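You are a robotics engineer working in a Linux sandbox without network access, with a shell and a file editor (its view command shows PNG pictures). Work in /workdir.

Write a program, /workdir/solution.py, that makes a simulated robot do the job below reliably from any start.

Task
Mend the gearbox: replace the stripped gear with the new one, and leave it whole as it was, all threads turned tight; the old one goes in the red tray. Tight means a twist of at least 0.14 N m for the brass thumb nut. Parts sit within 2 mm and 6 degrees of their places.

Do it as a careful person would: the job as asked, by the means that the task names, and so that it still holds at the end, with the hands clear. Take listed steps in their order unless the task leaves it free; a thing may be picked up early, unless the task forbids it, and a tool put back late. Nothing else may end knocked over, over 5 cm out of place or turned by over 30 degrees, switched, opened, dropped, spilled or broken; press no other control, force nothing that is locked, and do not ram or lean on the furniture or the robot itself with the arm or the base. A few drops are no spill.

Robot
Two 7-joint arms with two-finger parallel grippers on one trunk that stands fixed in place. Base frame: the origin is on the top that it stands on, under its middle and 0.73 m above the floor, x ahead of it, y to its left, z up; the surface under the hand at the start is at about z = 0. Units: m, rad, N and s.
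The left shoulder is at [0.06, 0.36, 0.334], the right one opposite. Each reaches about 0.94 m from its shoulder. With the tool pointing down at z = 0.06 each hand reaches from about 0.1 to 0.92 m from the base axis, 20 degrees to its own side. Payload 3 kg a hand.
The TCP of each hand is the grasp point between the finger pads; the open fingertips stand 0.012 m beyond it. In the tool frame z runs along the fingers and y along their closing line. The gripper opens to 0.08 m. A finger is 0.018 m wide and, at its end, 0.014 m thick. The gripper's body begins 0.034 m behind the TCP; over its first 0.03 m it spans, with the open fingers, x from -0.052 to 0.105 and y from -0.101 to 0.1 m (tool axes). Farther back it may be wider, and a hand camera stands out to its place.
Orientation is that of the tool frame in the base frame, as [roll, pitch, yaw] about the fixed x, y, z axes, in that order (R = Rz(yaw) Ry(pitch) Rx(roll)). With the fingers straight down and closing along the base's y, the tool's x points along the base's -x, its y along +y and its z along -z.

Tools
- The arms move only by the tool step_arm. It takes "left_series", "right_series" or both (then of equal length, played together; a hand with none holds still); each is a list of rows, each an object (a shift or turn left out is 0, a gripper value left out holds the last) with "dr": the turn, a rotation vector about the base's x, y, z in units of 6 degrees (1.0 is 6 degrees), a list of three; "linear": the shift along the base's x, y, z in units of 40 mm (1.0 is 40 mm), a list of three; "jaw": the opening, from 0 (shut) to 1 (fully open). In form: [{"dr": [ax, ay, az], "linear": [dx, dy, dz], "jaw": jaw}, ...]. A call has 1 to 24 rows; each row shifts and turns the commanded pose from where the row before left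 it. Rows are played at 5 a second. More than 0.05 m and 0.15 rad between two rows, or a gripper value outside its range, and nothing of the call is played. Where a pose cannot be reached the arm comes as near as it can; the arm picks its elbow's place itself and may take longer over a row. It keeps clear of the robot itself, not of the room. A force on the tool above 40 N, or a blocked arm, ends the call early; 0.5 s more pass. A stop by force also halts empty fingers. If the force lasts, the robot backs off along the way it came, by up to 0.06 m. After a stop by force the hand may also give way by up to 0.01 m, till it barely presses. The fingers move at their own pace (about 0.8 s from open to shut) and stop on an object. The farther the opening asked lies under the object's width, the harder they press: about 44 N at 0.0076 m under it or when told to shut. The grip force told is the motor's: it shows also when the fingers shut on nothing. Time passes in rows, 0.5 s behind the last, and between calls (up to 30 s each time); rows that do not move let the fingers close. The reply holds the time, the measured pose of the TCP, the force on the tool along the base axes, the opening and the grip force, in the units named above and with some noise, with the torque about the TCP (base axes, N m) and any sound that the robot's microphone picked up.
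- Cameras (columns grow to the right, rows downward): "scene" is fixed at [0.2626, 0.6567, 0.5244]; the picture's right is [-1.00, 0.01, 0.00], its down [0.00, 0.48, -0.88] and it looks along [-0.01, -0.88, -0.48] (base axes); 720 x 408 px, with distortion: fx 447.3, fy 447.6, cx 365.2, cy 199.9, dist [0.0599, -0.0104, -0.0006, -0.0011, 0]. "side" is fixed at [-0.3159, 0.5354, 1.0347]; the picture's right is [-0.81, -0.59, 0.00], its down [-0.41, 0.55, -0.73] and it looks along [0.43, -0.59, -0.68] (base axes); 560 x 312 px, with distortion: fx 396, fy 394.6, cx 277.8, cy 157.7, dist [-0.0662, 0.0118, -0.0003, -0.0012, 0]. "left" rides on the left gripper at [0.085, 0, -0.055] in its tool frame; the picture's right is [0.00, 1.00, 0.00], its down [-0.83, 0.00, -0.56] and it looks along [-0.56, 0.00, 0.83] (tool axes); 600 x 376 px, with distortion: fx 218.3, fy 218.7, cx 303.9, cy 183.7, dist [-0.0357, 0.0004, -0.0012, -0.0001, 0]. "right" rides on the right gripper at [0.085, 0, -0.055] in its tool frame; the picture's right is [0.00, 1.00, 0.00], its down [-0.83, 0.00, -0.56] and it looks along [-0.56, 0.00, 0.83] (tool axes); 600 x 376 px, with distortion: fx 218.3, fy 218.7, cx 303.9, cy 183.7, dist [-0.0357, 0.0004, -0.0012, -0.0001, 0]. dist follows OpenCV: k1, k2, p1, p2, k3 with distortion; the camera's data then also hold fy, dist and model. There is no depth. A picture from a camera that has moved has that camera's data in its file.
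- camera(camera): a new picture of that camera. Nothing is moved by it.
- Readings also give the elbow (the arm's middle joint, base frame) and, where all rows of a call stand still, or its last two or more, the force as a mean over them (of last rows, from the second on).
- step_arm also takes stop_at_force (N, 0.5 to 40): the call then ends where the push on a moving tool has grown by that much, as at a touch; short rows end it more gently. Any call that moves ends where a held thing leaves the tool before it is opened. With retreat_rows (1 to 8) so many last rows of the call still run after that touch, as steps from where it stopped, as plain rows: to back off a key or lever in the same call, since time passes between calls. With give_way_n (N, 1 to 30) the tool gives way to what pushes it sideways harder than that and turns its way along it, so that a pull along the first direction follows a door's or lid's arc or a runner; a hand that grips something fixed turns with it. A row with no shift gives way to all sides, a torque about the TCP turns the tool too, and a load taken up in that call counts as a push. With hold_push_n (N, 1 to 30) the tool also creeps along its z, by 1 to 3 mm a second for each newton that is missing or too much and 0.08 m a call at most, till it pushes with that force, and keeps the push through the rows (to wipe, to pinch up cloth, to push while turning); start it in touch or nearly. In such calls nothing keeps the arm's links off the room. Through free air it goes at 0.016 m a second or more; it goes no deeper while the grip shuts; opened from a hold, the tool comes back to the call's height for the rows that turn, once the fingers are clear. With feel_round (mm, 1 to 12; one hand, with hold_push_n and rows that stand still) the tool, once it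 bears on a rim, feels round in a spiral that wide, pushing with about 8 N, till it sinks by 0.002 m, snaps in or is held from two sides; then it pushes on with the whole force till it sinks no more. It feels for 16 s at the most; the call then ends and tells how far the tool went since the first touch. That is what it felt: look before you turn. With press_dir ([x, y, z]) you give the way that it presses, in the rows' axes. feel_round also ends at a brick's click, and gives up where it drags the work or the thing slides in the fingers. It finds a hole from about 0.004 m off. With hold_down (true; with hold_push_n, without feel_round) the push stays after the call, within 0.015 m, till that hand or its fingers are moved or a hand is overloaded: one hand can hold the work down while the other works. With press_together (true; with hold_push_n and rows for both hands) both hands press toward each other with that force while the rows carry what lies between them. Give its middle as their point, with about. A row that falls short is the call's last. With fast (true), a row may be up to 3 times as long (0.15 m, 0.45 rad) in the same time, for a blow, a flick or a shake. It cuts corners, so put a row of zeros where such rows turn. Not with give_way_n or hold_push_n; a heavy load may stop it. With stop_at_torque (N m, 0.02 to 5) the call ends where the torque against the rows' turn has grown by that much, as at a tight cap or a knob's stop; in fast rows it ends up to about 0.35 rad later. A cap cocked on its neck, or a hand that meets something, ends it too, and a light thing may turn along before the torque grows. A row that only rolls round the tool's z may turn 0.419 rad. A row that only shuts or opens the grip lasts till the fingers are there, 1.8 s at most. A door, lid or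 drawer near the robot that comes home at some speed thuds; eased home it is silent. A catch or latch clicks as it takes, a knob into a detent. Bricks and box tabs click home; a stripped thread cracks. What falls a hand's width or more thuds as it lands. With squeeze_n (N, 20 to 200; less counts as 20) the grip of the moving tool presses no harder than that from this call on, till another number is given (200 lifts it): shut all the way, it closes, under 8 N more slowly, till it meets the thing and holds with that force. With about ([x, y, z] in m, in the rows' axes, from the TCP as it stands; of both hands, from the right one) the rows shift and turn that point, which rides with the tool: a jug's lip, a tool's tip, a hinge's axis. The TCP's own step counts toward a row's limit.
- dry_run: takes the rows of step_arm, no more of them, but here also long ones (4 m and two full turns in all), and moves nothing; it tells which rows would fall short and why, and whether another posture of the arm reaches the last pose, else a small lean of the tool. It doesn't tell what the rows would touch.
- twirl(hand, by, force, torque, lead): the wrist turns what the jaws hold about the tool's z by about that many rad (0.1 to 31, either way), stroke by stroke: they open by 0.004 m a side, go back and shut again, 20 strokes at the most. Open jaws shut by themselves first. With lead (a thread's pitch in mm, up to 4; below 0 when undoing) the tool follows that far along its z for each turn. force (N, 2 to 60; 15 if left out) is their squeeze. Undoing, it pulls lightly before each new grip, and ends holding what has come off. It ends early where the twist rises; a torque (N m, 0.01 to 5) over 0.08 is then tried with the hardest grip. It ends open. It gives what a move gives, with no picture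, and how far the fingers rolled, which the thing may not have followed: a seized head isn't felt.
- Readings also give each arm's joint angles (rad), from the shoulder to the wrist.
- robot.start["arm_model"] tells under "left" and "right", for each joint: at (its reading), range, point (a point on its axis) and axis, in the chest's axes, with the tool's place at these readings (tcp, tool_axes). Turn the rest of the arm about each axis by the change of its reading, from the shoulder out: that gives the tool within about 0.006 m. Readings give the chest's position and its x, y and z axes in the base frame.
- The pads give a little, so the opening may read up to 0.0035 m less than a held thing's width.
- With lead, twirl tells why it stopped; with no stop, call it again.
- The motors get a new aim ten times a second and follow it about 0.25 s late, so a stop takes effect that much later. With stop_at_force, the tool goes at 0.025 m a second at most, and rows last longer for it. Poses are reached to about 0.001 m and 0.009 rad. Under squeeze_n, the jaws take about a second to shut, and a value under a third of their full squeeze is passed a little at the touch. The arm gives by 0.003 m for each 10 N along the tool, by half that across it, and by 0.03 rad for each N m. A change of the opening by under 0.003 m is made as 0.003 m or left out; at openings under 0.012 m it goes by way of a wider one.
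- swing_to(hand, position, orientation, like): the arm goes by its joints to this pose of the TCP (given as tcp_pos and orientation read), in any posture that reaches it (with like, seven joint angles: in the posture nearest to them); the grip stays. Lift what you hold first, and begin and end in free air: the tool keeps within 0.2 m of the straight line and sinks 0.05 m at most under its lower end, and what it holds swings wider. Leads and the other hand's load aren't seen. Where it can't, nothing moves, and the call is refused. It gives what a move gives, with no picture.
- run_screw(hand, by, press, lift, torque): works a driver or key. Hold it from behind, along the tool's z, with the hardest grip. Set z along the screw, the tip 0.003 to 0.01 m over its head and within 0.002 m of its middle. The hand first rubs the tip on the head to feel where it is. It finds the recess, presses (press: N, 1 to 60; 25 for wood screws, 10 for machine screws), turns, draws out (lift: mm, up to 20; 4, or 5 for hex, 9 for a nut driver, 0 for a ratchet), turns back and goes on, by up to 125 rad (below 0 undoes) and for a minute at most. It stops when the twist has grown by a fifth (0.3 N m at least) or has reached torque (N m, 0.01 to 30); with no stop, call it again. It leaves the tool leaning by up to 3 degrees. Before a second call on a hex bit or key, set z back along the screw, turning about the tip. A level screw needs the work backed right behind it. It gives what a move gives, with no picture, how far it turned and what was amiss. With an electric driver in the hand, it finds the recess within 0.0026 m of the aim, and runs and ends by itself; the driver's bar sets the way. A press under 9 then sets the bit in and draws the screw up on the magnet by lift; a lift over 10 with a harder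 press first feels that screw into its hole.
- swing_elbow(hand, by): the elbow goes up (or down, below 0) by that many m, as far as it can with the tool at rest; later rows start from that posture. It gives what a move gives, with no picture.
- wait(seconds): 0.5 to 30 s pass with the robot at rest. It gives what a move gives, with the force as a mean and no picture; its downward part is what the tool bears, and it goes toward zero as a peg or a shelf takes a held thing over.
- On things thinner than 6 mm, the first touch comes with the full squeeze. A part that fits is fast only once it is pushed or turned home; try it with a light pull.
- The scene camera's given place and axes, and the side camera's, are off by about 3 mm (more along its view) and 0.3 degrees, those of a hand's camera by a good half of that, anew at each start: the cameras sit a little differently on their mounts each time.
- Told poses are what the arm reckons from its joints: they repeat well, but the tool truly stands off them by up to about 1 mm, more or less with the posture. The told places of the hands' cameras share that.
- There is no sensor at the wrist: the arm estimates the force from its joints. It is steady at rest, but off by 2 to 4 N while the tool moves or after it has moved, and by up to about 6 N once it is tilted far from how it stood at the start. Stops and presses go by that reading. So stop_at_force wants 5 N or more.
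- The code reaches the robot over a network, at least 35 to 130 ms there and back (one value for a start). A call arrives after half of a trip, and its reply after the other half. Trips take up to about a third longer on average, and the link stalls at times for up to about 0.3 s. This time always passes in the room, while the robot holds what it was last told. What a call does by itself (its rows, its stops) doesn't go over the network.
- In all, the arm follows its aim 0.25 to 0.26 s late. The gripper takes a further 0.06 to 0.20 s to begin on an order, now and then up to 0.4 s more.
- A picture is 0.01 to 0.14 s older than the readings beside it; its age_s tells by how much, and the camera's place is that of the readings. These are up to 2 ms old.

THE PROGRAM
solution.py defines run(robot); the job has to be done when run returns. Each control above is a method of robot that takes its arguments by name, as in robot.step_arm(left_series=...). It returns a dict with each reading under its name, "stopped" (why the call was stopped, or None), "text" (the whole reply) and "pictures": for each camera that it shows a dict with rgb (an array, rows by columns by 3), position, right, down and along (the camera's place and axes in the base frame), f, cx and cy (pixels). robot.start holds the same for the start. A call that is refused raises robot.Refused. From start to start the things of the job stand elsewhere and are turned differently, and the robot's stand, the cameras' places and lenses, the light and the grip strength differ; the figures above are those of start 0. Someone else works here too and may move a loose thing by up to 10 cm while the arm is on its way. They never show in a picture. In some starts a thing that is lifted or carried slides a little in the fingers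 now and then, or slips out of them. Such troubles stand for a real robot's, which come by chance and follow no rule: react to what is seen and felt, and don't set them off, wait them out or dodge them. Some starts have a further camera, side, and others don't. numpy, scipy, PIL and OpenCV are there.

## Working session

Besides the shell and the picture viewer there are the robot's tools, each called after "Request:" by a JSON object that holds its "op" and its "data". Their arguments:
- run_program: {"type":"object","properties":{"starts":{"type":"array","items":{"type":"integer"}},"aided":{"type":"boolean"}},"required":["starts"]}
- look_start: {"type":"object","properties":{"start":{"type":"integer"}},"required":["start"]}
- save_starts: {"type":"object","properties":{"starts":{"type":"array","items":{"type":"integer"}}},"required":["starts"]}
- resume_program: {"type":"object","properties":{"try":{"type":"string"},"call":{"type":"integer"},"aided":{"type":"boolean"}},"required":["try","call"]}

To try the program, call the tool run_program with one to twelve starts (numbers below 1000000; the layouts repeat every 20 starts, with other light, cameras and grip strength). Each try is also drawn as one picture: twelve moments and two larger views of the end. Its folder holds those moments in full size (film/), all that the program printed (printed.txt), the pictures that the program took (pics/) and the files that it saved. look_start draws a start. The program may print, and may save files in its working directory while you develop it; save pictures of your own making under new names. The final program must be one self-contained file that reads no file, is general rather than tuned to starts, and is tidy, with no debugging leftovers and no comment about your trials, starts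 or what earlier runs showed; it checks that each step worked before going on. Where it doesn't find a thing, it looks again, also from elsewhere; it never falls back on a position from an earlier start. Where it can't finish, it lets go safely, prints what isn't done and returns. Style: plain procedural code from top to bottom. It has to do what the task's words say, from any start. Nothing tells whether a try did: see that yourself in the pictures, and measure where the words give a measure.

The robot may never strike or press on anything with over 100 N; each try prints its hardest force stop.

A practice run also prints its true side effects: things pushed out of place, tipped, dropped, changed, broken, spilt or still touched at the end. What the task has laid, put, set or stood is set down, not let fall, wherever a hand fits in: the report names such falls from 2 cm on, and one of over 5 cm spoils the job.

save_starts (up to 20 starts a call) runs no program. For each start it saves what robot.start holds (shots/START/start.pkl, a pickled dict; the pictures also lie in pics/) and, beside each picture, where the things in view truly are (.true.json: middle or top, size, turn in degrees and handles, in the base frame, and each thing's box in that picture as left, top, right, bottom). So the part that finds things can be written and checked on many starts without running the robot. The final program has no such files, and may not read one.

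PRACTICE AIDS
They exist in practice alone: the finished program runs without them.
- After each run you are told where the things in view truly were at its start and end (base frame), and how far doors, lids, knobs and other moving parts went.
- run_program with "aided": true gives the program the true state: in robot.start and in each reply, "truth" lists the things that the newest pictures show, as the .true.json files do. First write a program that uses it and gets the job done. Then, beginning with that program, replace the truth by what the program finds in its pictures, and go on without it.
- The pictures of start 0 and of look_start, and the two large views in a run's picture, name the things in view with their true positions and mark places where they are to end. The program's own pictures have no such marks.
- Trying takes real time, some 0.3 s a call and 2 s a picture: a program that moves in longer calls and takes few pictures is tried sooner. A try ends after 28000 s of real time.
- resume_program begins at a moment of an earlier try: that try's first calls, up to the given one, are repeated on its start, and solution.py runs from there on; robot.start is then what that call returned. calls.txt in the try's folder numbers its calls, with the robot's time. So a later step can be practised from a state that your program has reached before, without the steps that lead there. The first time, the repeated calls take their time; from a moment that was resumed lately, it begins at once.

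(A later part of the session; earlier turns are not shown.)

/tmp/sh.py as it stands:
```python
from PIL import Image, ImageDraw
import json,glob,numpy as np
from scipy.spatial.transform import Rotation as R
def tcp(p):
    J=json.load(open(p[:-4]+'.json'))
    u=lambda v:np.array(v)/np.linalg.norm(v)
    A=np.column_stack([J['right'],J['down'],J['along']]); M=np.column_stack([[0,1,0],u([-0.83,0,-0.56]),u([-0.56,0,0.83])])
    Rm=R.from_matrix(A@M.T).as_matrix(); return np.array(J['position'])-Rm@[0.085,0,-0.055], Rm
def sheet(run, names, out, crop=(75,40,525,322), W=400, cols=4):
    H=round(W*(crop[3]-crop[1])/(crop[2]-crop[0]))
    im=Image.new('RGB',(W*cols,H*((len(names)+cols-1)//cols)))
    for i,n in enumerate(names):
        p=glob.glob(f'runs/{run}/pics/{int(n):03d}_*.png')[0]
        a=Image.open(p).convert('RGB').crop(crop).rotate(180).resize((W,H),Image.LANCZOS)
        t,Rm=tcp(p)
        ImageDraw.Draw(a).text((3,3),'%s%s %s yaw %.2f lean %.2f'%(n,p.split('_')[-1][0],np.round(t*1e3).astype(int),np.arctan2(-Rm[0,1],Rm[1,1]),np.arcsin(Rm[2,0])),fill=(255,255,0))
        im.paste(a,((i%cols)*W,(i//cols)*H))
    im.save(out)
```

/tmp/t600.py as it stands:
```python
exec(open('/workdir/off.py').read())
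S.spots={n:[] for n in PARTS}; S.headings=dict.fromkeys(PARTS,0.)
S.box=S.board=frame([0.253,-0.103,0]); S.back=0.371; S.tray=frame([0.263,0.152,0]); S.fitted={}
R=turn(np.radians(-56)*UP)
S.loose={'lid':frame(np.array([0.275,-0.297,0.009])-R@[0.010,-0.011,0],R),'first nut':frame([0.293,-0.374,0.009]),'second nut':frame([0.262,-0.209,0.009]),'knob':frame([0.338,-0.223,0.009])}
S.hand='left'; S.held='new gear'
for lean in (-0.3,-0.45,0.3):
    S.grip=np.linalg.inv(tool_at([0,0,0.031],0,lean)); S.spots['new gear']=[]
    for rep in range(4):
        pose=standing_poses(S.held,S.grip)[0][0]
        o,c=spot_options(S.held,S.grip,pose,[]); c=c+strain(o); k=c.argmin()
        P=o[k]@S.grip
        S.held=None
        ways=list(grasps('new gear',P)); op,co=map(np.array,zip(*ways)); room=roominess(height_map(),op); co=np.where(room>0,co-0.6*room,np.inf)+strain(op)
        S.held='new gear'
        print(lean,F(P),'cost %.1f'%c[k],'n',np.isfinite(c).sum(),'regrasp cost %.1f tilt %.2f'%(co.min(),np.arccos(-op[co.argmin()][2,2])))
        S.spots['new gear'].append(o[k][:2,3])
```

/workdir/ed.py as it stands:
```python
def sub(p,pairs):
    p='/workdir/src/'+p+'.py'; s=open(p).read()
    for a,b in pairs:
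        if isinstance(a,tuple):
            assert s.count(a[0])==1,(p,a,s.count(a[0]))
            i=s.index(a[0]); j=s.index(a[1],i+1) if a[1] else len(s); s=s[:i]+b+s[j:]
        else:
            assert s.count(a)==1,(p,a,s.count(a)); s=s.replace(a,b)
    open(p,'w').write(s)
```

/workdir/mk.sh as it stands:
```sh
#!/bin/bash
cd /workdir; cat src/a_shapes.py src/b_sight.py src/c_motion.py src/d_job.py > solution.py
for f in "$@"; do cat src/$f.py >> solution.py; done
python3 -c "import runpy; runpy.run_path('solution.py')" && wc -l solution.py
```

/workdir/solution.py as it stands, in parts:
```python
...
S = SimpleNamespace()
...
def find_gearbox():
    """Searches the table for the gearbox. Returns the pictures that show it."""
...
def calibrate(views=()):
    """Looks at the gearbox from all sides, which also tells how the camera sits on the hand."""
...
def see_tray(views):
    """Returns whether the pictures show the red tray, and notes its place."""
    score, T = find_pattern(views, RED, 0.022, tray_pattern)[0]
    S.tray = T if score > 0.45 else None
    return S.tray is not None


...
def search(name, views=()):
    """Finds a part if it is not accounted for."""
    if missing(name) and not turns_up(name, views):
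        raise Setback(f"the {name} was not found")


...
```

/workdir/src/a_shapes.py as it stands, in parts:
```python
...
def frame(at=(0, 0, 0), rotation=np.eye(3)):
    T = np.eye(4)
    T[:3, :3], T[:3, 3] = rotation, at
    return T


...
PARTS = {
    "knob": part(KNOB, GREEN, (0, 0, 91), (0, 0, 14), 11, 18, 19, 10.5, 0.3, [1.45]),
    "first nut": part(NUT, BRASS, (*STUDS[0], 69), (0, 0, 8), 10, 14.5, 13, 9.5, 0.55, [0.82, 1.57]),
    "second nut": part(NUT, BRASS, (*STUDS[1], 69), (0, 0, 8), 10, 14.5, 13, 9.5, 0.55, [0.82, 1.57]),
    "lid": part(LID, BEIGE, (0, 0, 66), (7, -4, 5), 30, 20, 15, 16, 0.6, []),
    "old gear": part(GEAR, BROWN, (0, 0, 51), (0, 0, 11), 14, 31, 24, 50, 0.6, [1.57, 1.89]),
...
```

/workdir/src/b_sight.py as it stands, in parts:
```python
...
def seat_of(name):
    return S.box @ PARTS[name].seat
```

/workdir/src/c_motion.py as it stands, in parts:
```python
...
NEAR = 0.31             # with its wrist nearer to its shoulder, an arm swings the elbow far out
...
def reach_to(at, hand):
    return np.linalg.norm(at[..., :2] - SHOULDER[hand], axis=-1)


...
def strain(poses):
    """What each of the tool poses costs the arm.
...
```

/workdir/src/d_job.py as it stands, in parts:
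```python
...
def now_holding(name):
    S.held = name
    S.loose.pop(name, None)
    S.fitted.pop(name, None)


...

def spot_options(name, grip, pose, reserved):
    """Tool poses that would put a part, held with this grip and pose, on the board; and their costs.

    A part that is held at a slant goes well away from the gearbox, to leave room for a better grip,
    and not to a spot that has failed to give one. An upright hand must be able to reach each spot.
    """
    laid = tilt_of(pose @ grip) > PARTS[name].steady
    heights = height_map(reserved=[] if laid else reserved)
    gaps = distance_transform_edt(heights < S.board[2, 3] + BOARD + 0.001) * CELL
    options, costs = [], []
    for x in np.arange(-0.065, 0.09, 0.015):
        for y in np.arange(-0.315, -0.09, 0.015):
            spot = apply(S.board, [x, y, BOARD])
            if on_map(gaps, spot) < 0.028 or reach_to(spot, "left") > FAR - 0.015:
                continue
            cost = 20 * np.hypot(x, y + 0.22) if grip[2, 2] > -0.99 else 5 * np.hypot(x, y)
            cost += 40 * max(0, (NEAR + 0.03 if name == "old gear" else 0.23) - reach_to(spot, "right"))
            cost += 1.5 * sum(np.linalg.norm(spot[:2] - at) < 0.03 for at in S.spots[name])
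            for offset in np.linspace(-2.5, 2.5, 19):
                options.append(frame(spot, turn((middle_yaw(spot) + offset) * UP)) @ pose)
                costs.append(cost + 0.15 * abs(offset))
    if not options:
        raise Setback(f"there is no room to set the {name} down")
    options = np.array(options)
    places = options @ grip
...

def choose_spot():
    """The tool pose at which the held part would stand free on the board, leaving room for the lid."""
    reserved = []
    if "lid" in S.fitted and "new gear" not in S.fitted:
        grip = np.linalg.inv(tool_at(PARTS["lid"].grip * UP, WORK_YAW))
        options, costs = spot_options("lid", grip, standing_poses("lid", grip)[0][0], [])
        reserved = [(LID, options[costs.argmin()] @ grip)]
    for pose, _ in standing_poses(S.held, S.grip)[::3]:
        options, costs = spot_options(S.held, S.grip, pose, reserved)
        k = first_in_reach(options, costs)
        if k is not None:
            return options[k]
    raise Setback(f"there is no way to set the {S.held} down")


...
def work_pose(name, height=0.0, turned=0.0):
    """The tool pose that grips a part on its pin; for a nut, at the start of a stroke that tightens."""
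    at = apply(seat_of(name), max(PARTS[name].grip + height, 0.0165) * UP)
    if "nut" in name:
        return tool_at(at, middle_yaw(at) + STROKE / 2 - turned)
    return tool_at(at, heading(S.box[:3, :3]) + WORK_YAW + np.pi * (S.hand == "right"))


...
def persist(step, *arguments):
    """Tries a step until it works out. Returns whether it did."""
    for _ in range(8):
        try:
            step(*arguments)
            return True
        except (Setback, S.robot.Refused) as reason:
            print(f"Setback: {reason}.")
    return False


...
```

Request:
{"op": "run_program", "data": {"starts": [600,607,700,701,702,703,704,705,706,707,708,709]}}

```text
start 600: the program ran to its end; ended at 788 s after 524 calls; force stops 0; side effects: none; picture: runs/063_start600/film.png
truly, at the start (base frame, m): gear middle [0.239, -0.315, 0.025], turned 171.0 degrees; gearbox lid middle [0.263, -0.114, 0.076], turned -90.0 degrees; brass thumb nut middle [0.309, -0.091, 0.076], turned -90.0 degrees; brass thumb nut middle [0.217, -0.143, 0.076], turned -90.0 degrees; swing knob middle [0.253, -0.103, 0.104], turned -90.0 degrees; scrap top [0.263, 0.152, 0.013], turned -90.0 degrees; gearbox leaflet middle [0.476, -0.083, 0.133], turned -90.0 degrees; blue shorts middle [0.502, 0.283, 0.033], its own corners (two of the hem, then the upper outer ends) [[0.554, 0.274, 0.001], [0.549, 0.391, 0.001], [0.441, 0.406, 0.003], [0.414, 0.256, 0.003]], the middle of its top edge [0.485, 0.361, 0.001], 18% lying open; yellow t-shirt middle [0.479, -0.503, 0.035], its own corners (two of the hem, then the upper outer ends) [[0.56, -0.507, 0.002], [0.484, -0.526, 0.001], [0.463, -0.405, 0.001], [0.54, -0.576, 0.003]], the middle of its top edge [0.388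, -0.45, 0.002], 17% lying open; motor on its stand middle [0.26, -0.049, 0.061], turned -90.0 degrees; red tray middle [0.263, 0.152, 0.02], turned -90.0 degrees
truly, at the end (base frame, m): gear middle [0.252, -0.104, 0.067], turned -119.0 degrees; gearbox lid middle [0.262, -0.115, 0.076], turned -91.0 degrees; brass thumb nut middle [0.309, -0.092, 0.076], turned 171.0 degrees; brass thumb nut middle [0.217, -0.144, 0.076], turned 156.0 degrees; swing knob middle [0.253, -0.104, 0.104], turned -90.0 degrees; stripped gear middle [0.265, 0.151, 0.029], turned 38.0 degrees; scrap top [0.263, 0.152, 0.013], turned -90.0 degrees
Setback: the lid is not where it was seen.
The gearbox is mended, and the old gear is in the red tray.

start 607: the program ran to its end; ended at 802 s after 511 calls; force stops 0; side effects: none; picture: runs/063_start607/film.png
truly, at the start (base frame, m): gear middle [0.323, -0.2, 0.025], turned 137.0 degrees; gearbox lid middle [0.263, -0.064, 0.076], turned -90.0 degrees; brass thumb nut middle [0.309, -0.041, 0.076], turned -90.0 degrees; brass thumb nut middle [0.217, -0.093, 0.076], turned -90.0 degrees; swing knob middle [0.253, -0.053, 0.104], turned -90.0 degrees; scrap top [0.263, 0.202, 0.013], turned -90.0 degrees; gearbox leaflet middle [0.484, -0.09, 0.133], turned -89.0 degrees; yellow t-shirt middle [0.479, -0.453, 0.035], its own corners (two of the hem, then the upper outer ends) [[0.56, -0.457, 0.002], [0.484, -0.476, 0.001], [0.463, -0.355, 0.001], [0.54, -0.526, 0.003]], the middle of its top edge [0.388, -0.4, 0.002], 17% lying open; motor on its stand middle [0.26, 0.001, 0.061], turned -90.0 degrees; blue shorts middle [0.502, 0.333, 0.033], its own corners (two of the hem, then the upper outer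 ends) [[0.554, 0.324, 0.001], [0.549, 0.441, 0.001], [0.441, 0.456, 0.003], [0.414, 0.306, 0.003]], the middle of its top edge [0.485, 0.411, 0.001], 18% lying open; red tray middle [0.263, 0.202, 0.02], turned -90.0 degrees
truly, at the end (base frame, m): gear middle [0.251, -0.053, 0.067], turned 97.0 degrees; gearbox lid middle [0.261, -0.064, 0.076], turned -90.0 degrees; brass thumb nut middle [0.308, -0.041, 0.076], turned 121.0 degrees; brass thumb nut middle [0.216, -0.093, 0.076], turned 158.0 degrees; swing knob middle [0.252, -0.053, 0.104], turned -90.0 degrees; scrap top [0.262, 0.202, 0.013], turned -90.0 degrees
The gearbox is mended, and the old gear is in the red tray.

start 700: the program ran to its end; ended at 851 s after 539 calls; force stops 0; side effects: none; picture: runs/063_start700/film.png
truly, at the start (base frame, m): gear middle [0.239, -0.315, 0.025], turned 171.0 degrees; gearbox lid middle [0.263, -0.114, 0.076], turned -90.0 degrees; brass thumb nut middle [0.309, -0.091, 0.076], turned -90.0 degrees; brass thumb nut middle [0.217, -0.143, 0.076], turned -90.0 degrees; swing knob middle [0.253, -0.103, 0.104], turned -90.0 degrees; scrap top [0.263, 0.152, 0.013], turned -90.0 degrees; gearbox leaflet middle [0.476, -0.083, 0.133], turned -90.0 degrees; yellow t-shirt middle [0.479, -0.503, 0.035], its own corners (two of the hem, then the upper outer ends) [[0.56, -0.507, 0.002], [0.484, -0.526, 0.001], [0.463, -0.405, 0.001], [0.54, -0.576, 0.003]], the middle of its top edge [0.388, -0.45, 0.002], 17% lying open; blue shorts middle [0.502, 0.283, 0.033], its own corners (two of the hem, then the upper outer ends) [[0.554, 0.274, 0.001], [0.549, 0.391, 0.001], [0.441, 0.406, 0.003], [0.414, 0.256, 0.003]], the middle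 of its top edge [0.485, 0.361, 0.001], 18% lying open; repair board middle [0.263, -0.108, 0.005], turned -90.0 degrees; motor on its stand middle [0.26, -0.049, 0.061], turned -90.0 degrees
truly, at the end (base frame, m): gear middle [0.255, -0.102, 0.067], turned -119.0 degrees; gearbox lid middle [0.265, -0.113, 0.076], turned -90.0 degrees; brass thumb nut middle [0.31, -0.09, 0.076], turned 170.0 degrees; brass thumb nut middle [0.219, -0.142, 0.076], turned 54.0 degrees; swing knob middle [0.255, -0.102, 0.104], turned -90.0 degrees; stripped gear middle [0.267, 0.15, 0.029], turned 32.0 degrees; scrap top [0.264, 0.153, 0.013], turned -90.0 degrees
Setback: the second nut is not between the jaws.
The gearbox is mended, and the old gear is in the red tray.

start 701: the program ran to its end; ended at 814 s after 537 calls; force stops 0; side effects: none; picture: runs/063_start701/film.png
truly, at the start (base frame, m): gear middle [0.152, -0.224, 0.016], turned 31.0 degrees; gearbox lid middle [0.263, -0.064, 0.076], turned -90.0 degrees; brass thumb nut middle [0.309, -0.041, 0.076], turned -90.0 degrees; brass thumb nut middle [0.217, -0.093, 0.076], turned -90.0 degrees; swing knob middle [0.253, -0.053, 0.104], turned -90.0 degrees; scrap top [0.263, 0.202, 0.013], turned -90.0 degrees; gearbox leaflet middle [0.501, -0.069, 0.133], turned -97.0 degrees; blue shorts middle [0.502, 0.333, 0.033], its own corners (two of the hem, then the upper outer ends) [[0.554, 0.324, 0.001], [0.549, 0.441, 0.001], [0.441, 0.456, 0.003], [0.414, 0.306, 0.003]], the middle of its top edge [0.485, 0.411, 0.001], 18% lying open; yellow t-shirt middle [0.479, -0.453, 0.035], its own corners (two of the hem, then the upper outer ends) [[0.56, -0.457, 0.002], [0.484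, -0.476, 0.001], [0.463, -0.355, 0.001], [0.54, -0.526, 0.003]], the middle of its top edge [0.388, -0.4, 0.002], 17% lying open; motor on its stand middle [0.26, 0.001, 0.061], turned -90.0 degrees; red tray middle [0.263, 0.202, 0.02], turned -90.0 degrees
truly, at the end (base frame, m): gear middle [0.255, -0.054, 0.067], turned 94.0 degrees; gearbox lid middle [0.265, -0.065, 0.076], turned -90.0 degrees; brass thumb nut middle [0.311, -0.042, 0.076], turned -98.0 degrees; brass thumb nut middle [0.219, -0.094, 0.076], turned -112.0 degrees; swing knob middle [0.255, -0.054, 0.104], turned -90.0 degrees; stripped gear middle [0.264, 0.199, 0.029], turned 40.0 degrees; scrap top [0.264, 0.202, 0.013], turned -90.0 degrees
The gearbox is mended, and the old gear is in the red tray.

start 702: the program ran to its end; ended at 832 s after 550 calls; force stops 0; side effects: none; picture: runs/063_start702/film.png
truly, at the start (base frame, m): gear middle [0.225, -0.21, 0.025], turned 159.0 degrees; gearbox lid middle [0.263, -0.114, 0.076], turned -90.0 degrees; brass thumb nut middle [0.309, -0.091, 0.076], turned -90.0 degrees; brass thumb nut middle [0.217, -0.143, 0.076], turned -90.0 degrees; swing knob middle [0.253, -0.103, 0.104], turned -90.0 degrees; scrap top [0.263, 0.152, 0.013], turned -90.0 degrees; yellow t-shirt middle [0.479, -0.503, 0.035], its own corners (two of the hem, then the upper outer ends) [[0.56, -0.507, 0.002], [0.484, -0.526, 0.001], [0.463, -0.405, 0.001], [0.54, -0.576, 0.003]], the middle of its top edge [0.388, -0.45, 0.002], 17% lying open; gearbox leaflet middle [0.521, -0.081, 0.133], turned -89.0 degrees; blue shorts middle [0.502, 0.283, 0.033], its own corners (two of the hem, then the upper outer ends) [[0.554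, 0.274, 0.001], [0.549, 0.391, 0.001], [0.441, 0.406, 0.003], [0.414, 0.256, 0.003]], the middle of its top edge [0.485, 0.361, 0.001], 18% lying open; motor on its stand middle [0.26, -0.049, 0.061], turned -90.0 degrees
truly, at the end (base frame, m): gear middle [0.251, -0.103, 0.067], turned -118.0 degrees; gearbox lid middle [0.26, -0.115, 0.076], turned -90.0 degrees; brass thumb nut middle [0.307, -0.092, 0.076], turned 147.0 degrees; brass thumb nut middle [0.214, -0.143, 0.076], turned 155.0 degrees; swing knob middle [0.251, -0.103, 0.104], turned -90.0 degrees; stripped gear middle [0.264, 0.15, 0.029], turned 38.0 degrees; scrap top [0.262, 0.152, 0.013], turned -90.0 degrees
The gearbox is mended, and the old gear is in the red tray.

start 703: the program ran to its end; ended at 743 s after 499 calls; force stops 0; side effects: none; picture: runs/063_start703/film.png
truly, at the start (base frame, m): gear middle [0.261, -0.196, 0.025], turned 121.0 degrees; gearbox lid middle [0.263, -0.064, 0.076], turned -90.0 degrees; brass thumb nut middle [0.309, -0.041, 0.076], turned -90.0 degrees; brass thumb nut middle [0.217, -0.093, 0.076], turned -90.0 degrees; swing knob middle [0.253, -0.053, 0.104], turned -90.0 degrees; scrap top [0.263, 0.202, 0.013], turned -90.0 degrees; gearbox leaflet middle [0.518, -0.013, 0.133], turned -88.0 degrees; blue shorts middle [0.502, 0.333, 0.033], its own corners (two of the hem, then the upper outer ends) [[0.554, 0.324, 0.001], [0.549, 0.441, 0.001], [0.441, 0.455, 0.003], [0.414, 0.306, 0.003]], the middle of its top edge [0.486, 0.411, 0.001], 18% lying open; motor on its stand middle [0.26, 0.001, 0.061], turned -90.0 degrees; red tray middle [0.263, 0.202, 0.02], turned -90.0 degrees; yellow t-shirt middle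 [0.479, -0.453, 0.035], its own corners (two of the hem, then the upper outer ends) [[0.56, -0.458, 0.002], [0.484, -0.476, 0.001], [0.463, -0.355, 0.001], [0.54, -0.526, 0.003]], the middle of its top edge [0.387, -0.4, 0.002], 17% lying open
truly, at the end (base frame, m): gear middle [0.253, -0.053, 0.067], turned 176.0 degrees; gearbox lid middle [0.263, -0.064, 0.076], turned -91.0 degrees; brass thumb nut middle [0.309, -0.041, 0.076], turned -96.0 degrees; brass thumb nut middle [0.216, -0.092, 0.076], turned 160.0 degrees; swing knob middle [0.252, -0.053, 0.104], turned -90.0 degrees; stripped gear middle [0.262, 0.203, 0.029], turned 37.0 degrees; scrap top [0.263, 0.202, 0.013], turned -90.0 degrees
The gearbox is mended, and the old gear is in the red tray.

start 704: the program ran to its end; ended at 790 s after 525 calls; force stops 0; side effects: none; picture: runs/063_start704/film.png
truly, at the start (base frame, m): gear middle [0.198, -0.236, 0.025], turned 136.0 degrees; gearbox lid middle [0.263, -0.064, 0.076], turned -90.0 degrees; brass thumb nut middle [0.309, -0.041, 0.076], turned -90.0 degrees; brass thumb nut middle [0.217, -0.093, 0.076], turned -90.0 degrees; swing knob middle [0.253, -0.053, 0.104], turned -90.0 degrees; scrap top [0.263, 0.202, 0.013], turned -90.0 degrees; yellow t-shirt middle [0.479, -0.453, 0.035], its own corners (two of the hem, then the upper outer ends) [[0.56, -0.458, 0.002], [0.484, -0.476, 0.001], [0.463, -0.355, 0.001], [0.54, -0.526, 0.003]], the middle of its top edge [0.387, -0.4, 0.002], 17% lying open; gearbox leaflet middle [0.509, -0.065, 0.133], turned -93.0 degrees; blue shorts middle [0.502, 0.333, 0.033], its own corners (two of the hem, then the upper outer ends) [[0.554, 0.324, 0.001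], [0.549, 0.441, 0.001], [0.441, 0.455, 0.003], [0.414, 0.306, 0.003]], the middle of its top edge [0.486, 0.411, 0.001], 18% lying open; motor on its stand middle [0.26, 0.001, 0.061], turned -90.0 degrees; red tray middle [0.263, 0.202, 0.02], turned -90.0 degrees
truly, at the end (base frame, m): gear middle [0.251, -0.053, 0.067], turned -163.0 degrees; gearbox lid middle [0.26, -0.065, 0.076], turned -91.0 degrees; brass thumb nut middle [0.307, -0.042, 0.076], turned -163.0 degrees; brass thumb nut middle [0.214, -0.093, 0.076], turned 66.0 degrees; swing knob middle [0.251, -0.053, 0.104], turned -91.0 degrees; stripped gear middle [0.263, 0.198, 0.029], turned 36.0 degrees; scrap top [0.262, 0.202, 0.013], turned -90.0 degrees
The gearbox is mended, and the old gear is in the red tray.

start 705: the program ran to its end; ended at 830 s after 540 calls; force stops 0; side effects: none; picture: runs/063_start705/film.png
truly, at the start (base frame, m): gear middle [0.247, -0.29, 0.025], turned -7.0 degrees; gearbox lid middle [0.263, -0.064, 0.076], turned -90.0 degrees; brass thumb nut middle [0.309, -0.041, 0.076], turned -90.0 degrees; brass thumb nut middle [0.217, -0.093, 0.076], turned -90.0 degrees; swing knob middle [0.253, -0.053, 0.104], turned -90.0 degrees; scrap top [0.263, 0.202, 0.013], turned -90.0 degrees; gearbox leaflet middle [0.479, -0.12, 0.133], turned -89.0 degrees; yellow t-shirt middle [0.479, -0.453, 0.035], its own corners (two of the hem, then the upper outer ends) [[0.56, -0.457, 0.002], [0.484, -0.476, 0.001], [0.463, -0.355, 0.001], [0.54, -0.526, 0.003]], the middle of its top edge [0.388, -0.4, 0.002], 17% lying open; motor on its stand middle [0.26, 0.001, 0.061], turned -90.0 degrees; blue shorts middle [0.502, 0.333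, 0.033], its own corners (two of the hem, then the upper outer ends) [[0.554, 0.324, 0.001], [0.549, 0.441, 0.001], [0.441, 0.456, 0.003], [0.414, 0.306, 0.003]], the middle of its top edge [0.485, 0.411, 0.001], 18% lying open; red tray middle [0.263, 0.202, 0.02], turned -90.0 degrees; repair board middle [0.263, -0.058, 0.005], turned -90.0 degrees
truly, at the end (base frame, m): gear middle [0.252, -0.053, 0.067], turned 51.0 degrees; gearbox lid middle [0.261, -0.065, 0.076], turned -91.0 degrees; brass thumb nut middle [0.308, -0.042, 0.076], turned -79.0 degrees; brass thumb nut middle [0.215, -0.093, 0.076], turned 154.0 degrees; swing knob middle [0.252, -0.053, 0.104], turned -91.0 degrees; stripped gear middle [0.265, 0.199, 0.029], turned 38.0 degrees; scrap top [0.263, 0.202, 0.013], turned -90.0 degrees
Setback: the first nut is not between the jaws.
The gearbox is mended, and the old gear is in the red tray.

start 706: the program ran to its end; ended at 829 s after 510 calls; force stops 0; side effects: none; picture: runs/063_start706/film.png
truly, at the start (base frame, m): gear middle [0.298, -0.208, 0.025], turned -139.0 degrees; gearbox lid middle [0.263, 0.036, 0.076], turned -90.0 degrees; brass thumb nut middle [0.309, 0.059, 0.076], turned -90.0 degrees; brass thumb nut middle [0.217, 0.007, 0.076], turned -90.0 degrees; swing knob middle [0.253, 0.047, 0.104], turned -90.0 degrees; scrap top [0.263, 0.302, 0.013], turned -90.0 degrees; gearbox leaflet middle [0.517, 0.083, 0.133], turned -93.0 degrees; blue shorts middle [0.502, 0.433, 0.033], its own corners (two of the hem, then the upper outer ends) [[0.554, 0.424, 0.001], [0.549, 0.541, 0.001], [0.441, 0.556, 0.003], [0.414, 0.406, 0.003]], the middle of its top edge [0.485, 0.511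, 0.001], 18% lying open; red tray middle [0.263, 0.302, 0.02], turned -90.0 degrees; motor on its stand middle [0.26, 0.101, 0.061], turned -90.0 degrees; yellow t-shirt middle [0.479, -0.353, 0.035], its own corners (two of the hem, then the upper outer ends) [[0.56, -0.357, 0.002], [0.484, -0.376, 0.001], [0.463, -0.255, 0.001], [0.54, -0.426, 0.003]], the middle of its top edge [0.388, -0.3, 0.002], 17% lying open
truly, at the end (base frame, m): gear middle [0.251, 0.046, 0.067], turned -76.0 degrees; gearbox lid middle [0.26, 0.034, 0.076], turned -90.0 degrees; brass thumb nut middle [0.307, 0.057, 0.076], turned -89.0 degrees; brass thumb nut middle [0.215, 0.006, 0.076], turned 161.0 degrees; swing knob middle [0.251, 0.046, 0.104], turned -90.0 degrees; stripped gear middle [0.262, 0.305, 0.029], turned 36.0 degrees; scrap top [0.262, 0.301, 0.013], turned -90.0 degrees
The gearbox is mended, and the old gear is in the red tray.

start 707: the program ran to its end; ended at 782 s after 494 calls; force stops 0; side effects: none; picture: runs/063_start707/film.png
truly, at the start (base frame, m): gear middle [0.323, -0.2, 0.025], turned 137.0 degrees; gearbox lid middle [0.263, -0.064, 0.076], turned -90.0 degrees; brass thumb nut middle [0.309, -0.041, 0.076], turned -90.0 degrees; brass thumb nut middle [0.217, -0.093, 0.076], turned -90.0 degrees; swing knob middle [0.253, -0.053, 0.104], turned -90.0 degrees; scrap top [0.263, 0.202, 0.013], turned -90.0 degrees; gearbox leaflet middle [0.484, -0.09, 0.133], turned -89.0 degrees; blue shorts middle [0.502, 0.333, 0.033], its own corners (two of the hem, then the upper outer ends) [[0.554, 0.324, 0.001], [0.549, 0.441, 0.001], [0.441, 0.455, 0.003], [0.414, 0.306, 0.003]], the middle of its top edge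 [0.486, 0.411, 0.001], 18% lying open; yellow t-shirt middle [0.479, -0.453, 0.035], its own corners (two of the hem, then the upper outer ends) [[0.56, -0.458, 0.002], [0.484, -0.476, 0.001], [0.463, -0.355, 0.001], [0.54, -0.526, 0.003]], the middle of its top edge [0.387, -0.4, 0.002], 17% lying open; motor on its stand middle [0.26, 0.001, 0.061], turned -90.0 degrees; red tray middle [0.263, 0.202, 0.02], turned -90.0 degrees
truly, at the end (base frame, m): gear middle [0.252, -0.054, 0.067], turned 97.0 degrees; gearbox lid middle [0.263, -0.065, 0.076], turned -91.0 degrees; brass thumb nut middle [0.308, -0.042, 0.076], turned 171.0 degrees; brass thumb nut middle [0.216, -0.094, 0.076], turned 155.0 degrees; swing knob middle [0.252, -0.054, 0.104], turned -90.0 degrees; stripped gear middle [0.261, 0.197, 0.029], turned 31.0 degrees; scrap top [0.263, 0.201, 0.013], turned -90.0 degrees
The gearbox is mended, and the old gear is in the red tray.

start 708: the program ran to its end; ended at 819 s after 524 calls; force stops 0; side effects: none; picture: runs/063_start708/film.png
truly, at the start (base frame, m): gear middle [0.311, -0.269, 0.025], turned -21.0 degrees; gearbox lid middle [0.263, -0.064, 0.076], turned -90.0 degrees; brass thumb nut middle [0.309, -0.041, 0.076], turned -90.0 degrees; brass thumb nut middle [0.217, -0.093, 0.076], turned -90.0 degrees; swing knob middle [0.253, -0.053, 0.104], turned -90.0 degrees; scrap top [0.263, 0.202, 0.013], turned -90.0 degrees; gearbox leaflet middle [0.502, -0.026, 0.133], turned -93.0 degrees; yellow t-shirt middle [0.479, -0.453, 0.035], its own corners (two of the hem, then the upper outer ends) [[0.56, -0.457, 0.002], [0.484, -0.476, 0.001], [0.463, -0.355, 0.001], [0.54, -0.526, 0.003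]], the middle of its top edge [0.388, -0.4, 0.002], 17% lying open; motor on its stand middle [0.26, 0.001, 0.061], turned -90.0 degrees; blue shorts middle [0.502, 0.333, 0.033], its own corners (two of the hem, then the upper outer ends) [[0.554, 0.324, 0.001], [0.549, 0.441, 0.001], [0.441, 0.456, 0.003], [0.414, 0.306, 0.003]], the middle of its top edge [0.485, 0.411, 0.001], 18% lying open; red tray middle [0.263, 0.202, 0.02], turned -90.0 degrees
truly, at the end (base frame, m): gear middle [0.251, -0.054, 0.067], turned -45.0 degrees; gearbox lid middle [0.262, -0.066, 0.076], turned -90.0 degrees; brass thumb nut middle [0.308, -0.042, 0.076], turned -99.0 degrees; brass thumb nut middle [0.216, -0.094, 0.076], turned 159.0 degrees; swing knob middle [0.252, -0.054, 0.104], turned -91.0 degrees; stripped gear middle [0.263, 0.197, 0.029], turned 30.0 degrees; scrap top [0.262, 0.201, 0.013], turned -90.0 degrees
Setback: the second nut slipped out of the fingers.
The gearbox is mended, and the old gear is in the red tray.

start 709: the program ran to its end; ended at 805 s after 506 calls; force stops 0; side effects: none; picture: runs/063_start709/film.png
truly, at the start (base frame, m): gear middle [0.227, -0.273, 0.025], turned 123.0 degrees; gearbox lid middle [0.263, -0.064, 0.076], turned -90.0 degrees; brass thumb nut middle [0.309, -0.041, 0.076], turned -90.0 degrees; brass thumb nut middle [0.217, -0.093, 0.076], turned -90.0 degrees; swing knob middle [0.253, -0.053, 0.104], turned -90.0 degrees; scrap top [0.263, 0.202, 0.013], turned -90.0 degrees; yellow t-shirt middle [0.479, -0.453, 0.035], its own corners (two of the hem, then the upper outer ends) [[0.56, -0.457, 0.002], [0.484, -0.476, 0.001], [0.463, -0.355, 0.001], [0.54, -0.526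, 0.003]], the middle of its top edge [0.388, -0.4, 0.002], 17% lying open; gearbox leaflet middle [0.503, -0.048, 0.133], turned -96.0 degrees; blue shorts middle [0.502, 0.333, 0.033], its own corners (two of the hem, then the upper outer ends) [[0.554, 0.324, 0.001], [0.549, 0.441, 0.001], [0.441, 0.456, 0.003], [0.414, 0.306, 0.003]], the middle of its top edge [0.485, 0.411, 0.001], 18% lying open; repair board middle [0.263, -0.058, 0.005], turned -90.0 degrees
truly, at the end (base frame, m): gear middle [0.253, -0.054, 0.067], turned -174.0 degrees; gearbox lid middle [0.262, -0.066, 0.076], turned -90.0 degrees; brass thumb nut middle [0.309, -0.042, 0.076], turned 175.0 degrees; brass thumb nut middle [0.217, -0.094, 0.076], turned 142.0 degrees; swing knob middle [0.253, -0.054, 0.104], turned -90.0 degrees; stripped gear middle [0.263, 0.196, 0.029], turned 38.0 degrees; scrap top [0.263, 0.201, 0.013], turned -90.0 degrees
The gearbox is mended, and the old gear is in the red tray.
```

```bash
cd /workdir && cmp solution.py bak/solution_063.py && cmp solution.py runs/063_start709/solution.py && python - <<'E'
exec(open('/tmp/sh.py').read())
n=sorted(glob.glob('runs/063_start607/pics/*_right.png'))[-1].split('/')[-1][:3]
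sheet('063_start607',[n],'/tmp/c.png',crop=(125,70,475,289),cols=1)
E
grep -n swing_to runs/062_start600/calls.txt | awk '$2>400 && $2<560' | cut -d: -f2 | tr '\n' ';'; echo; awk '$4=="camera" && $2>380 && $2<520' runs/062_start600/calls.txt | tr '\n' ';'
cat > src/v_resume.py <<'E'

# practice only: go on from an opened gearbox
_run = run
def run(robot):
    global STEPS
    def bearings(name):
        S.fitted = {}
        views = find_gearbox()
        calibrate(views)
        S.board, S.back = S.box, S.box[0, 3] + 0.118
        see_tray(views)
        for n in ("lid", "knob", "first nut", "second nut", "new gear"):
            search(n, views)
    STEPS = ((bearings, "new gear", "bearings"),) + STEPS[6:]
    _stand = stand
    def logged(goal):
        print("set down", S.held, np.round(goal[:3, 3], 3), "slant %.2f" % np.arccos(np.clip(-S.grip[2, 2], -1, 1)))
        return _stand(goal)
    globals()["stand"] = logged
    _run(robot)
E
./mk.sh v_resume
```

```text
225 407.1 s swing_to;238 430.2 s swing_to;239 432.3 s swing_to;244 435.2 s swing_to;245 435.9 s swing_to;248 438.6 s swing_to;249 439.4 s swing_to;261 462.5 s swing_to;276 505.6 s swing_to;286 524.5 s swing_to;297 543.5 s swing_to;
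204 380.9 s camera;206 382.3 s camera;208 383.7 s camera;210 385.1 s camera;217 395.6 s camera;222 403.7 s camera;229 411.5 s camera;235 422.6 s camera;255 451.2 s camera;263 466.3 s camera;265 467.5 s camera;270 494.5 s camera;280 513.5 s camera;1742 solution.py
```

View /tmp/c.png

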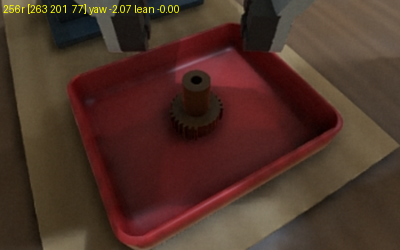

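Request:
{"op": "resume_program", "data": {"try": "062_start600", "call": 239}}

```text
start 600: the program ran to its end; ended at 1969 s after 868 calls; force stops 0; side effects: none; picture: runs/064_start600/film.png
truly, at the start (base frame, m): gear middle [0.239, -0.315, 0.025], turned 171.0 degrees; gearbox lid middle [0.263, -0.114, 0.076], turned -90.0 degrees; brass thumb nut middle [0.309, -0.091, 0.076], turned -90.0 degrees; brass thumb nut middle [0.217, -0.143, 0.076], turned -90.0 degrees; swing knob middle [0.253, -0.103, 0.104], turned -90.0 degrees; scrap top [0.263, 0.152, 0.013], turned -90.0 degrees; gearbox leaflet middle [0.476, -0.083, 0.133], turned -90.0 degrees; blue shorts middle [0.502, 0.283, 0.033], its own corners (two of the hem, then the upper outer ends) [[0.554, 0.274, 0.001], [0.549, 0.391, 0.001], [0.441, 0.406, 0.003], [0.414, 0.256, 0.003]], the middle of its top edge [0.485, 0.361, 0.001], 18% lying open; yellow t-shirt middle [0.479, -0.503, 0.035], its own corners (two of the hem, then the upper outer ends) [[0.56, -0.507, 0.002], [0.484, -0.526, 0.001], [0.463, -0.405, 0.001], [0.54, -0.576, 0.003]], the middle of its top edge [0.388, -0.45, 0.002], 17% lying open; motor on its stand middle [0.26, -0.049, 0.061], turned -90.0 degrees; red tray middle [0.263, 0.152, 0.02], turned -90.0 degrees
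truly, at the end (base frame, m): gear middle [0.252, -0.103, 0.067], turned -80.0 degrees; gearbox lid middle [0.263, -0.114, 0.076], turned -90.0 degrees; brass thumb nut middle [0.309, -0.091, 0.076], turned 172.0 degrees; brass thumb nut middle [0.216, -0.143, 0.076], turned 138.0 degrees; swing knob middle [0.252, -0.103, 0.104], turned -44.0 degrees; stripped gear middle [0.264, 0.151, 0.029], turned 39.0 degrees; scrap top [0.263, 0.152, 0.013], turned -90.0 degrees
Setback: the arm cannot follow.
Setback: the arm cannot follow.
set down new gear [ 0.22  -0.358  0.038] slant 0.30
Setback: neither hand can get at the new gear.
Setback: neither hand can get at the new gear.
Setback: neither hand can get at the new gear.
Setback: neither hand can get at the new gear.
set down new gear [ 0.236 -0.403  0.038] slant 0.29
set down new gear [ 0.338 -0.373  0.038] slant 0.30
The gearbox is mended, and the old gear is in the red tray.
```

```bash
cd /workdir && python - <<'E'
exec(open('/workdir/ed.py').read())
sub('d_job',[
('''cost += 40 * max(0, (NEAR + 0.03 if name == "old gear" else 0.23) - reach_to(spot, "right"))''',
 '''cost += 100 * max(0, (NEAR + 0.03 if name == "old gear" else 0.23) - reach_to(spot, "right"))'''),
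('''    """Tries a step until it works out. Returns whether it did."""
    for _ in range(8):''','''    """Tries a step until it works out. Returns whether it did."""
    for _ in range(12):'''),
])
E
python /tmp/t600.py 2>/dev/null; cat > /tmp/tn.py <<'E'
exec(open('/workdir/off.py').read())
import sys
src=open('/workdir/src/d_job.py').read()
a=src.index('def spot_options'); b=src.index('def choose_spot')
new=src[a:b]; old=new.replace('cost += 100 * max(0, (NEAR','cost += 40 * max(0, (NEAR')
rng=np.random.default_rng(0)
def first_in_reach(o,c):
    c=c+strain(o); return c.argmin() if np.isfinite(c.min()) else None
for by in (-0.103,-0.053,0.047):
  for rep in range(4):
    g=[0.263+rng.uniform(-0.07,0.075),by-rng.uniform(0.11,0.26),0.009]; line=[]
    for code in (old,new):
        exec(code); S.spots={n:[] for n in PARTS}
        S.box=S.board=frame([0.253,by,0]); S.back=0.371; S.tray=frame([0.263,by+0.255,0]); S.hand='left'
        S.fitted=dict.fromkeys(["old gear","lid","first nut","second nut","knob"],0); S.loose={'new gear':frame(g)}; out=[]
        for n in ('knob','first nut','second nut','lid'):
            S.grip=np.linalg.inv(work_pose(n))@seat_of(n); now_holding(n)
            try: T=choose_spot()@S.grip
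            except Setback: out.append('FAIL'); break
            S.loose[n]=T; S.held=None; out.append('%d,%d'%tuple(T[:2,3]*1e3))
        line.append(' '.join(out))
    print(by, line[0], '| same' if line[0]==line[1] else '| '+line[1])
E
python /tmp/tn.py; ./mk.sh v_resume
```

```text
-0.3 <338.0 -373.0 9.0 y-0.327 t0.000> cost 3.5 n 115 regrasp cost -0.2 tilt 0.00
-0.3 <218.0 -208.0 9.0 y2.254 t0.000> cost 4.8 n 115 regrasp cost -0.5 tilt 0.00
-0.3 <338.0 -373.0 9.0 y-0.327 t0.000> cost 5.0 n 115 regrasp cost -0.2 tilt 0.00
-0.3 <263.0 -403.0 9.0 y-2.929 t0.000> cost 5.8 n 115 regrasp cost -0.7 tilt 0.00
-0.45 <338.0 -373.0 9.0 y-0.327 t0.000> cost 3.4 n 93 regrasp cost -0.2 tilt 0.00
-0.45 <338.0 -373.0 9.0 y-0.327 t0.000> cost 4.9 n 93 regrasp cost -0.2 tilt 0.00
-0.45 <248.0 -403.0 9.0 y-2.392 t0.000> cost 5.8 n 93 regrasp cost -0.6 tilt 0.00
-0.45 <248.0 -358.0 9.0 y-2.656 t0.000> cost 6.0 n 93 regrasp cost -1.0 tilt 0.00
0.3 <338.0 -373.0 9.0 y2.623 t0.000> cost 3.9 n 33 regrasp cost -0.2 tilt 0.00
0.3 <218.0 -208.0 9.0 y-2.363 t0.000> cost 4.3 n 33 regrasp cost -0.5 tilt 0.00
0.3 <338.0 -373.0 9.0 y2.623 t0.000> cost 5.4 n 33 regrasp cost -0.2 tilt 0.00
0.3 <218.0 -208.0 9.0 y-2.363 t0.000> cost 5.8 n 33 regrasp cost -0.5 tilt 0.00
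-0.103 232,-222 337,-207 337,-282 293,-357 | 337,-222 232,-222 337,-282 293,-357
-0.103 337,-222 278,-207 278,-402 293,-297 | same
-0.103 337,-222 203,-222 278,-402 278,-267 | 337,-222 337,-297 278,-402 278,-267
-0.103 337,-252 293,-387 337,-342 263,-252 | same
-0.053 323,-187 323,-262 293,-368 248,-217 | same
-0.053 337,-232 323,-307 293,-368 248,-217 | same
-0.053 337,-232 323,-307 293,-368 248,-217 | same
-0.053 232,-187 337,-232 188,-187 278,-277 | 232,-187 337,-232 293,-368 278,-277
0.047 278,-207 337,-72 278,-268 218,-102 | same
0.047 248,-192 188,-72 278,-253 308,-102 | same
0.047 248,-207 323,-207 278,-268 278,-117 | same
0.047 263,-72 337,-72 263,-222 218,-132 | same
1742 solution.py
```

Request:
{"op": "resume_program", "data": {"try": "062_start600", "call": 239}}

```text
start 600: the program ran to its end; ended at 1443 s after 595 calls; force stops 1, the hardest at 40 N; side effects: none; picture: runs/065_start600/film.png
truly, at the start (base frame, m): gear middle [0.239, -0.315, 0.025], turned 171.0 degrees; gearbox lid middle [0.263, -0.114, 0.076], turned -90.0 degrees; brass thumb nut middle [0.309, -0.091, 0.076], turned -90.0 degrees; brass thumb nut middle [0.217, -0.143, 0.076], turned -90.0 degrees; swing knob middle [0.253, -0.103, 0.104], turned -90.0 degrees; scrap top [0.263, 0.152, 0.013], turned -90.0 degrees; gearbox leaflet middle [0.476, -0.083, 0.133], turned -90.0 degrees; blue shorts middle [0.502, 0.283, 0.033], its own corners (two of the hem, then the upper outer ends) [[0.554, 0.274, 0.001], [0.549, 0.391, 0.001], [0.441, 0.406, 0.003], [0.414, 0.256, 0.003]], the middle of its top edge [0.485, 0.361, 0.001], 18% lying open; yellow t-shirt middle [0.479, -0.503, 0.035], its own corners (two of the hem, then the upper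 outer ends) [[0.56, -0.507, 0.002], [0.484, -0.526, 0.001], [0.463, -0.405, 0.001], [0.54, -0.576, 0.003]], the middle of its top edge [0.388, -0.45, 0.002], 17% lying open; motor on its stand middle [0.26, -0.049, 0.061], turned -90.0 degrees; red tray middle [0.263, 0.152, 0.02], turned -90.0 degrees
truly, at the end (base frame, m): gear middle [0.252, -0.104, 0.067], turned -74.0 degrees; gearbox lid middle [0.263, -0.116, 0.076], turned -90.0 degrees; brass thumb nut middle [0.308, -0.092, 0.076], turned 161.0 degrees; brass thumb nut middle [0.216, -0.144, 0.076], turned 141.0 degrees; swing knob middle [0.252, -0.104, 0.104], turned -44.0 degrees; stripped gear middle [0.264, 0.15, 0.029], turned 39.0 degrees; scrap top [0.263, 0.151, 0.013], turned -90.0 degrees
Setback: the arm cannot follow.
set down new gear [ 0.338 -0.373  0.038] slant 0.30
The gearbox is mended, and the old gear is in the red tray.
```

```bash
cd /workdir && ./mk.sh && awk 'length>110' solution.py; grep -c -i -E "practice|debug|truth|pickle" solution.py; cp solution.py bak/solution_066.py; rm -rf bak/src_066; cp -r src bak/src_066; diff bak/solution_063.py solution.py
```

```text
1722 solution.py
0
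1311c1311
<             cost += 40 * max(0, (NEAR + 0.03 if name == "old gear" else 0.23) - reach_to(spot, "right"))
---
>             cost += 100 * max(0, (NEAR + 0.03 if name == "old gear" else 0.23) - reach_to(spot, "right"))
1694c1694
<     for _ in range(8):
---
>     for _ in range(12):
```

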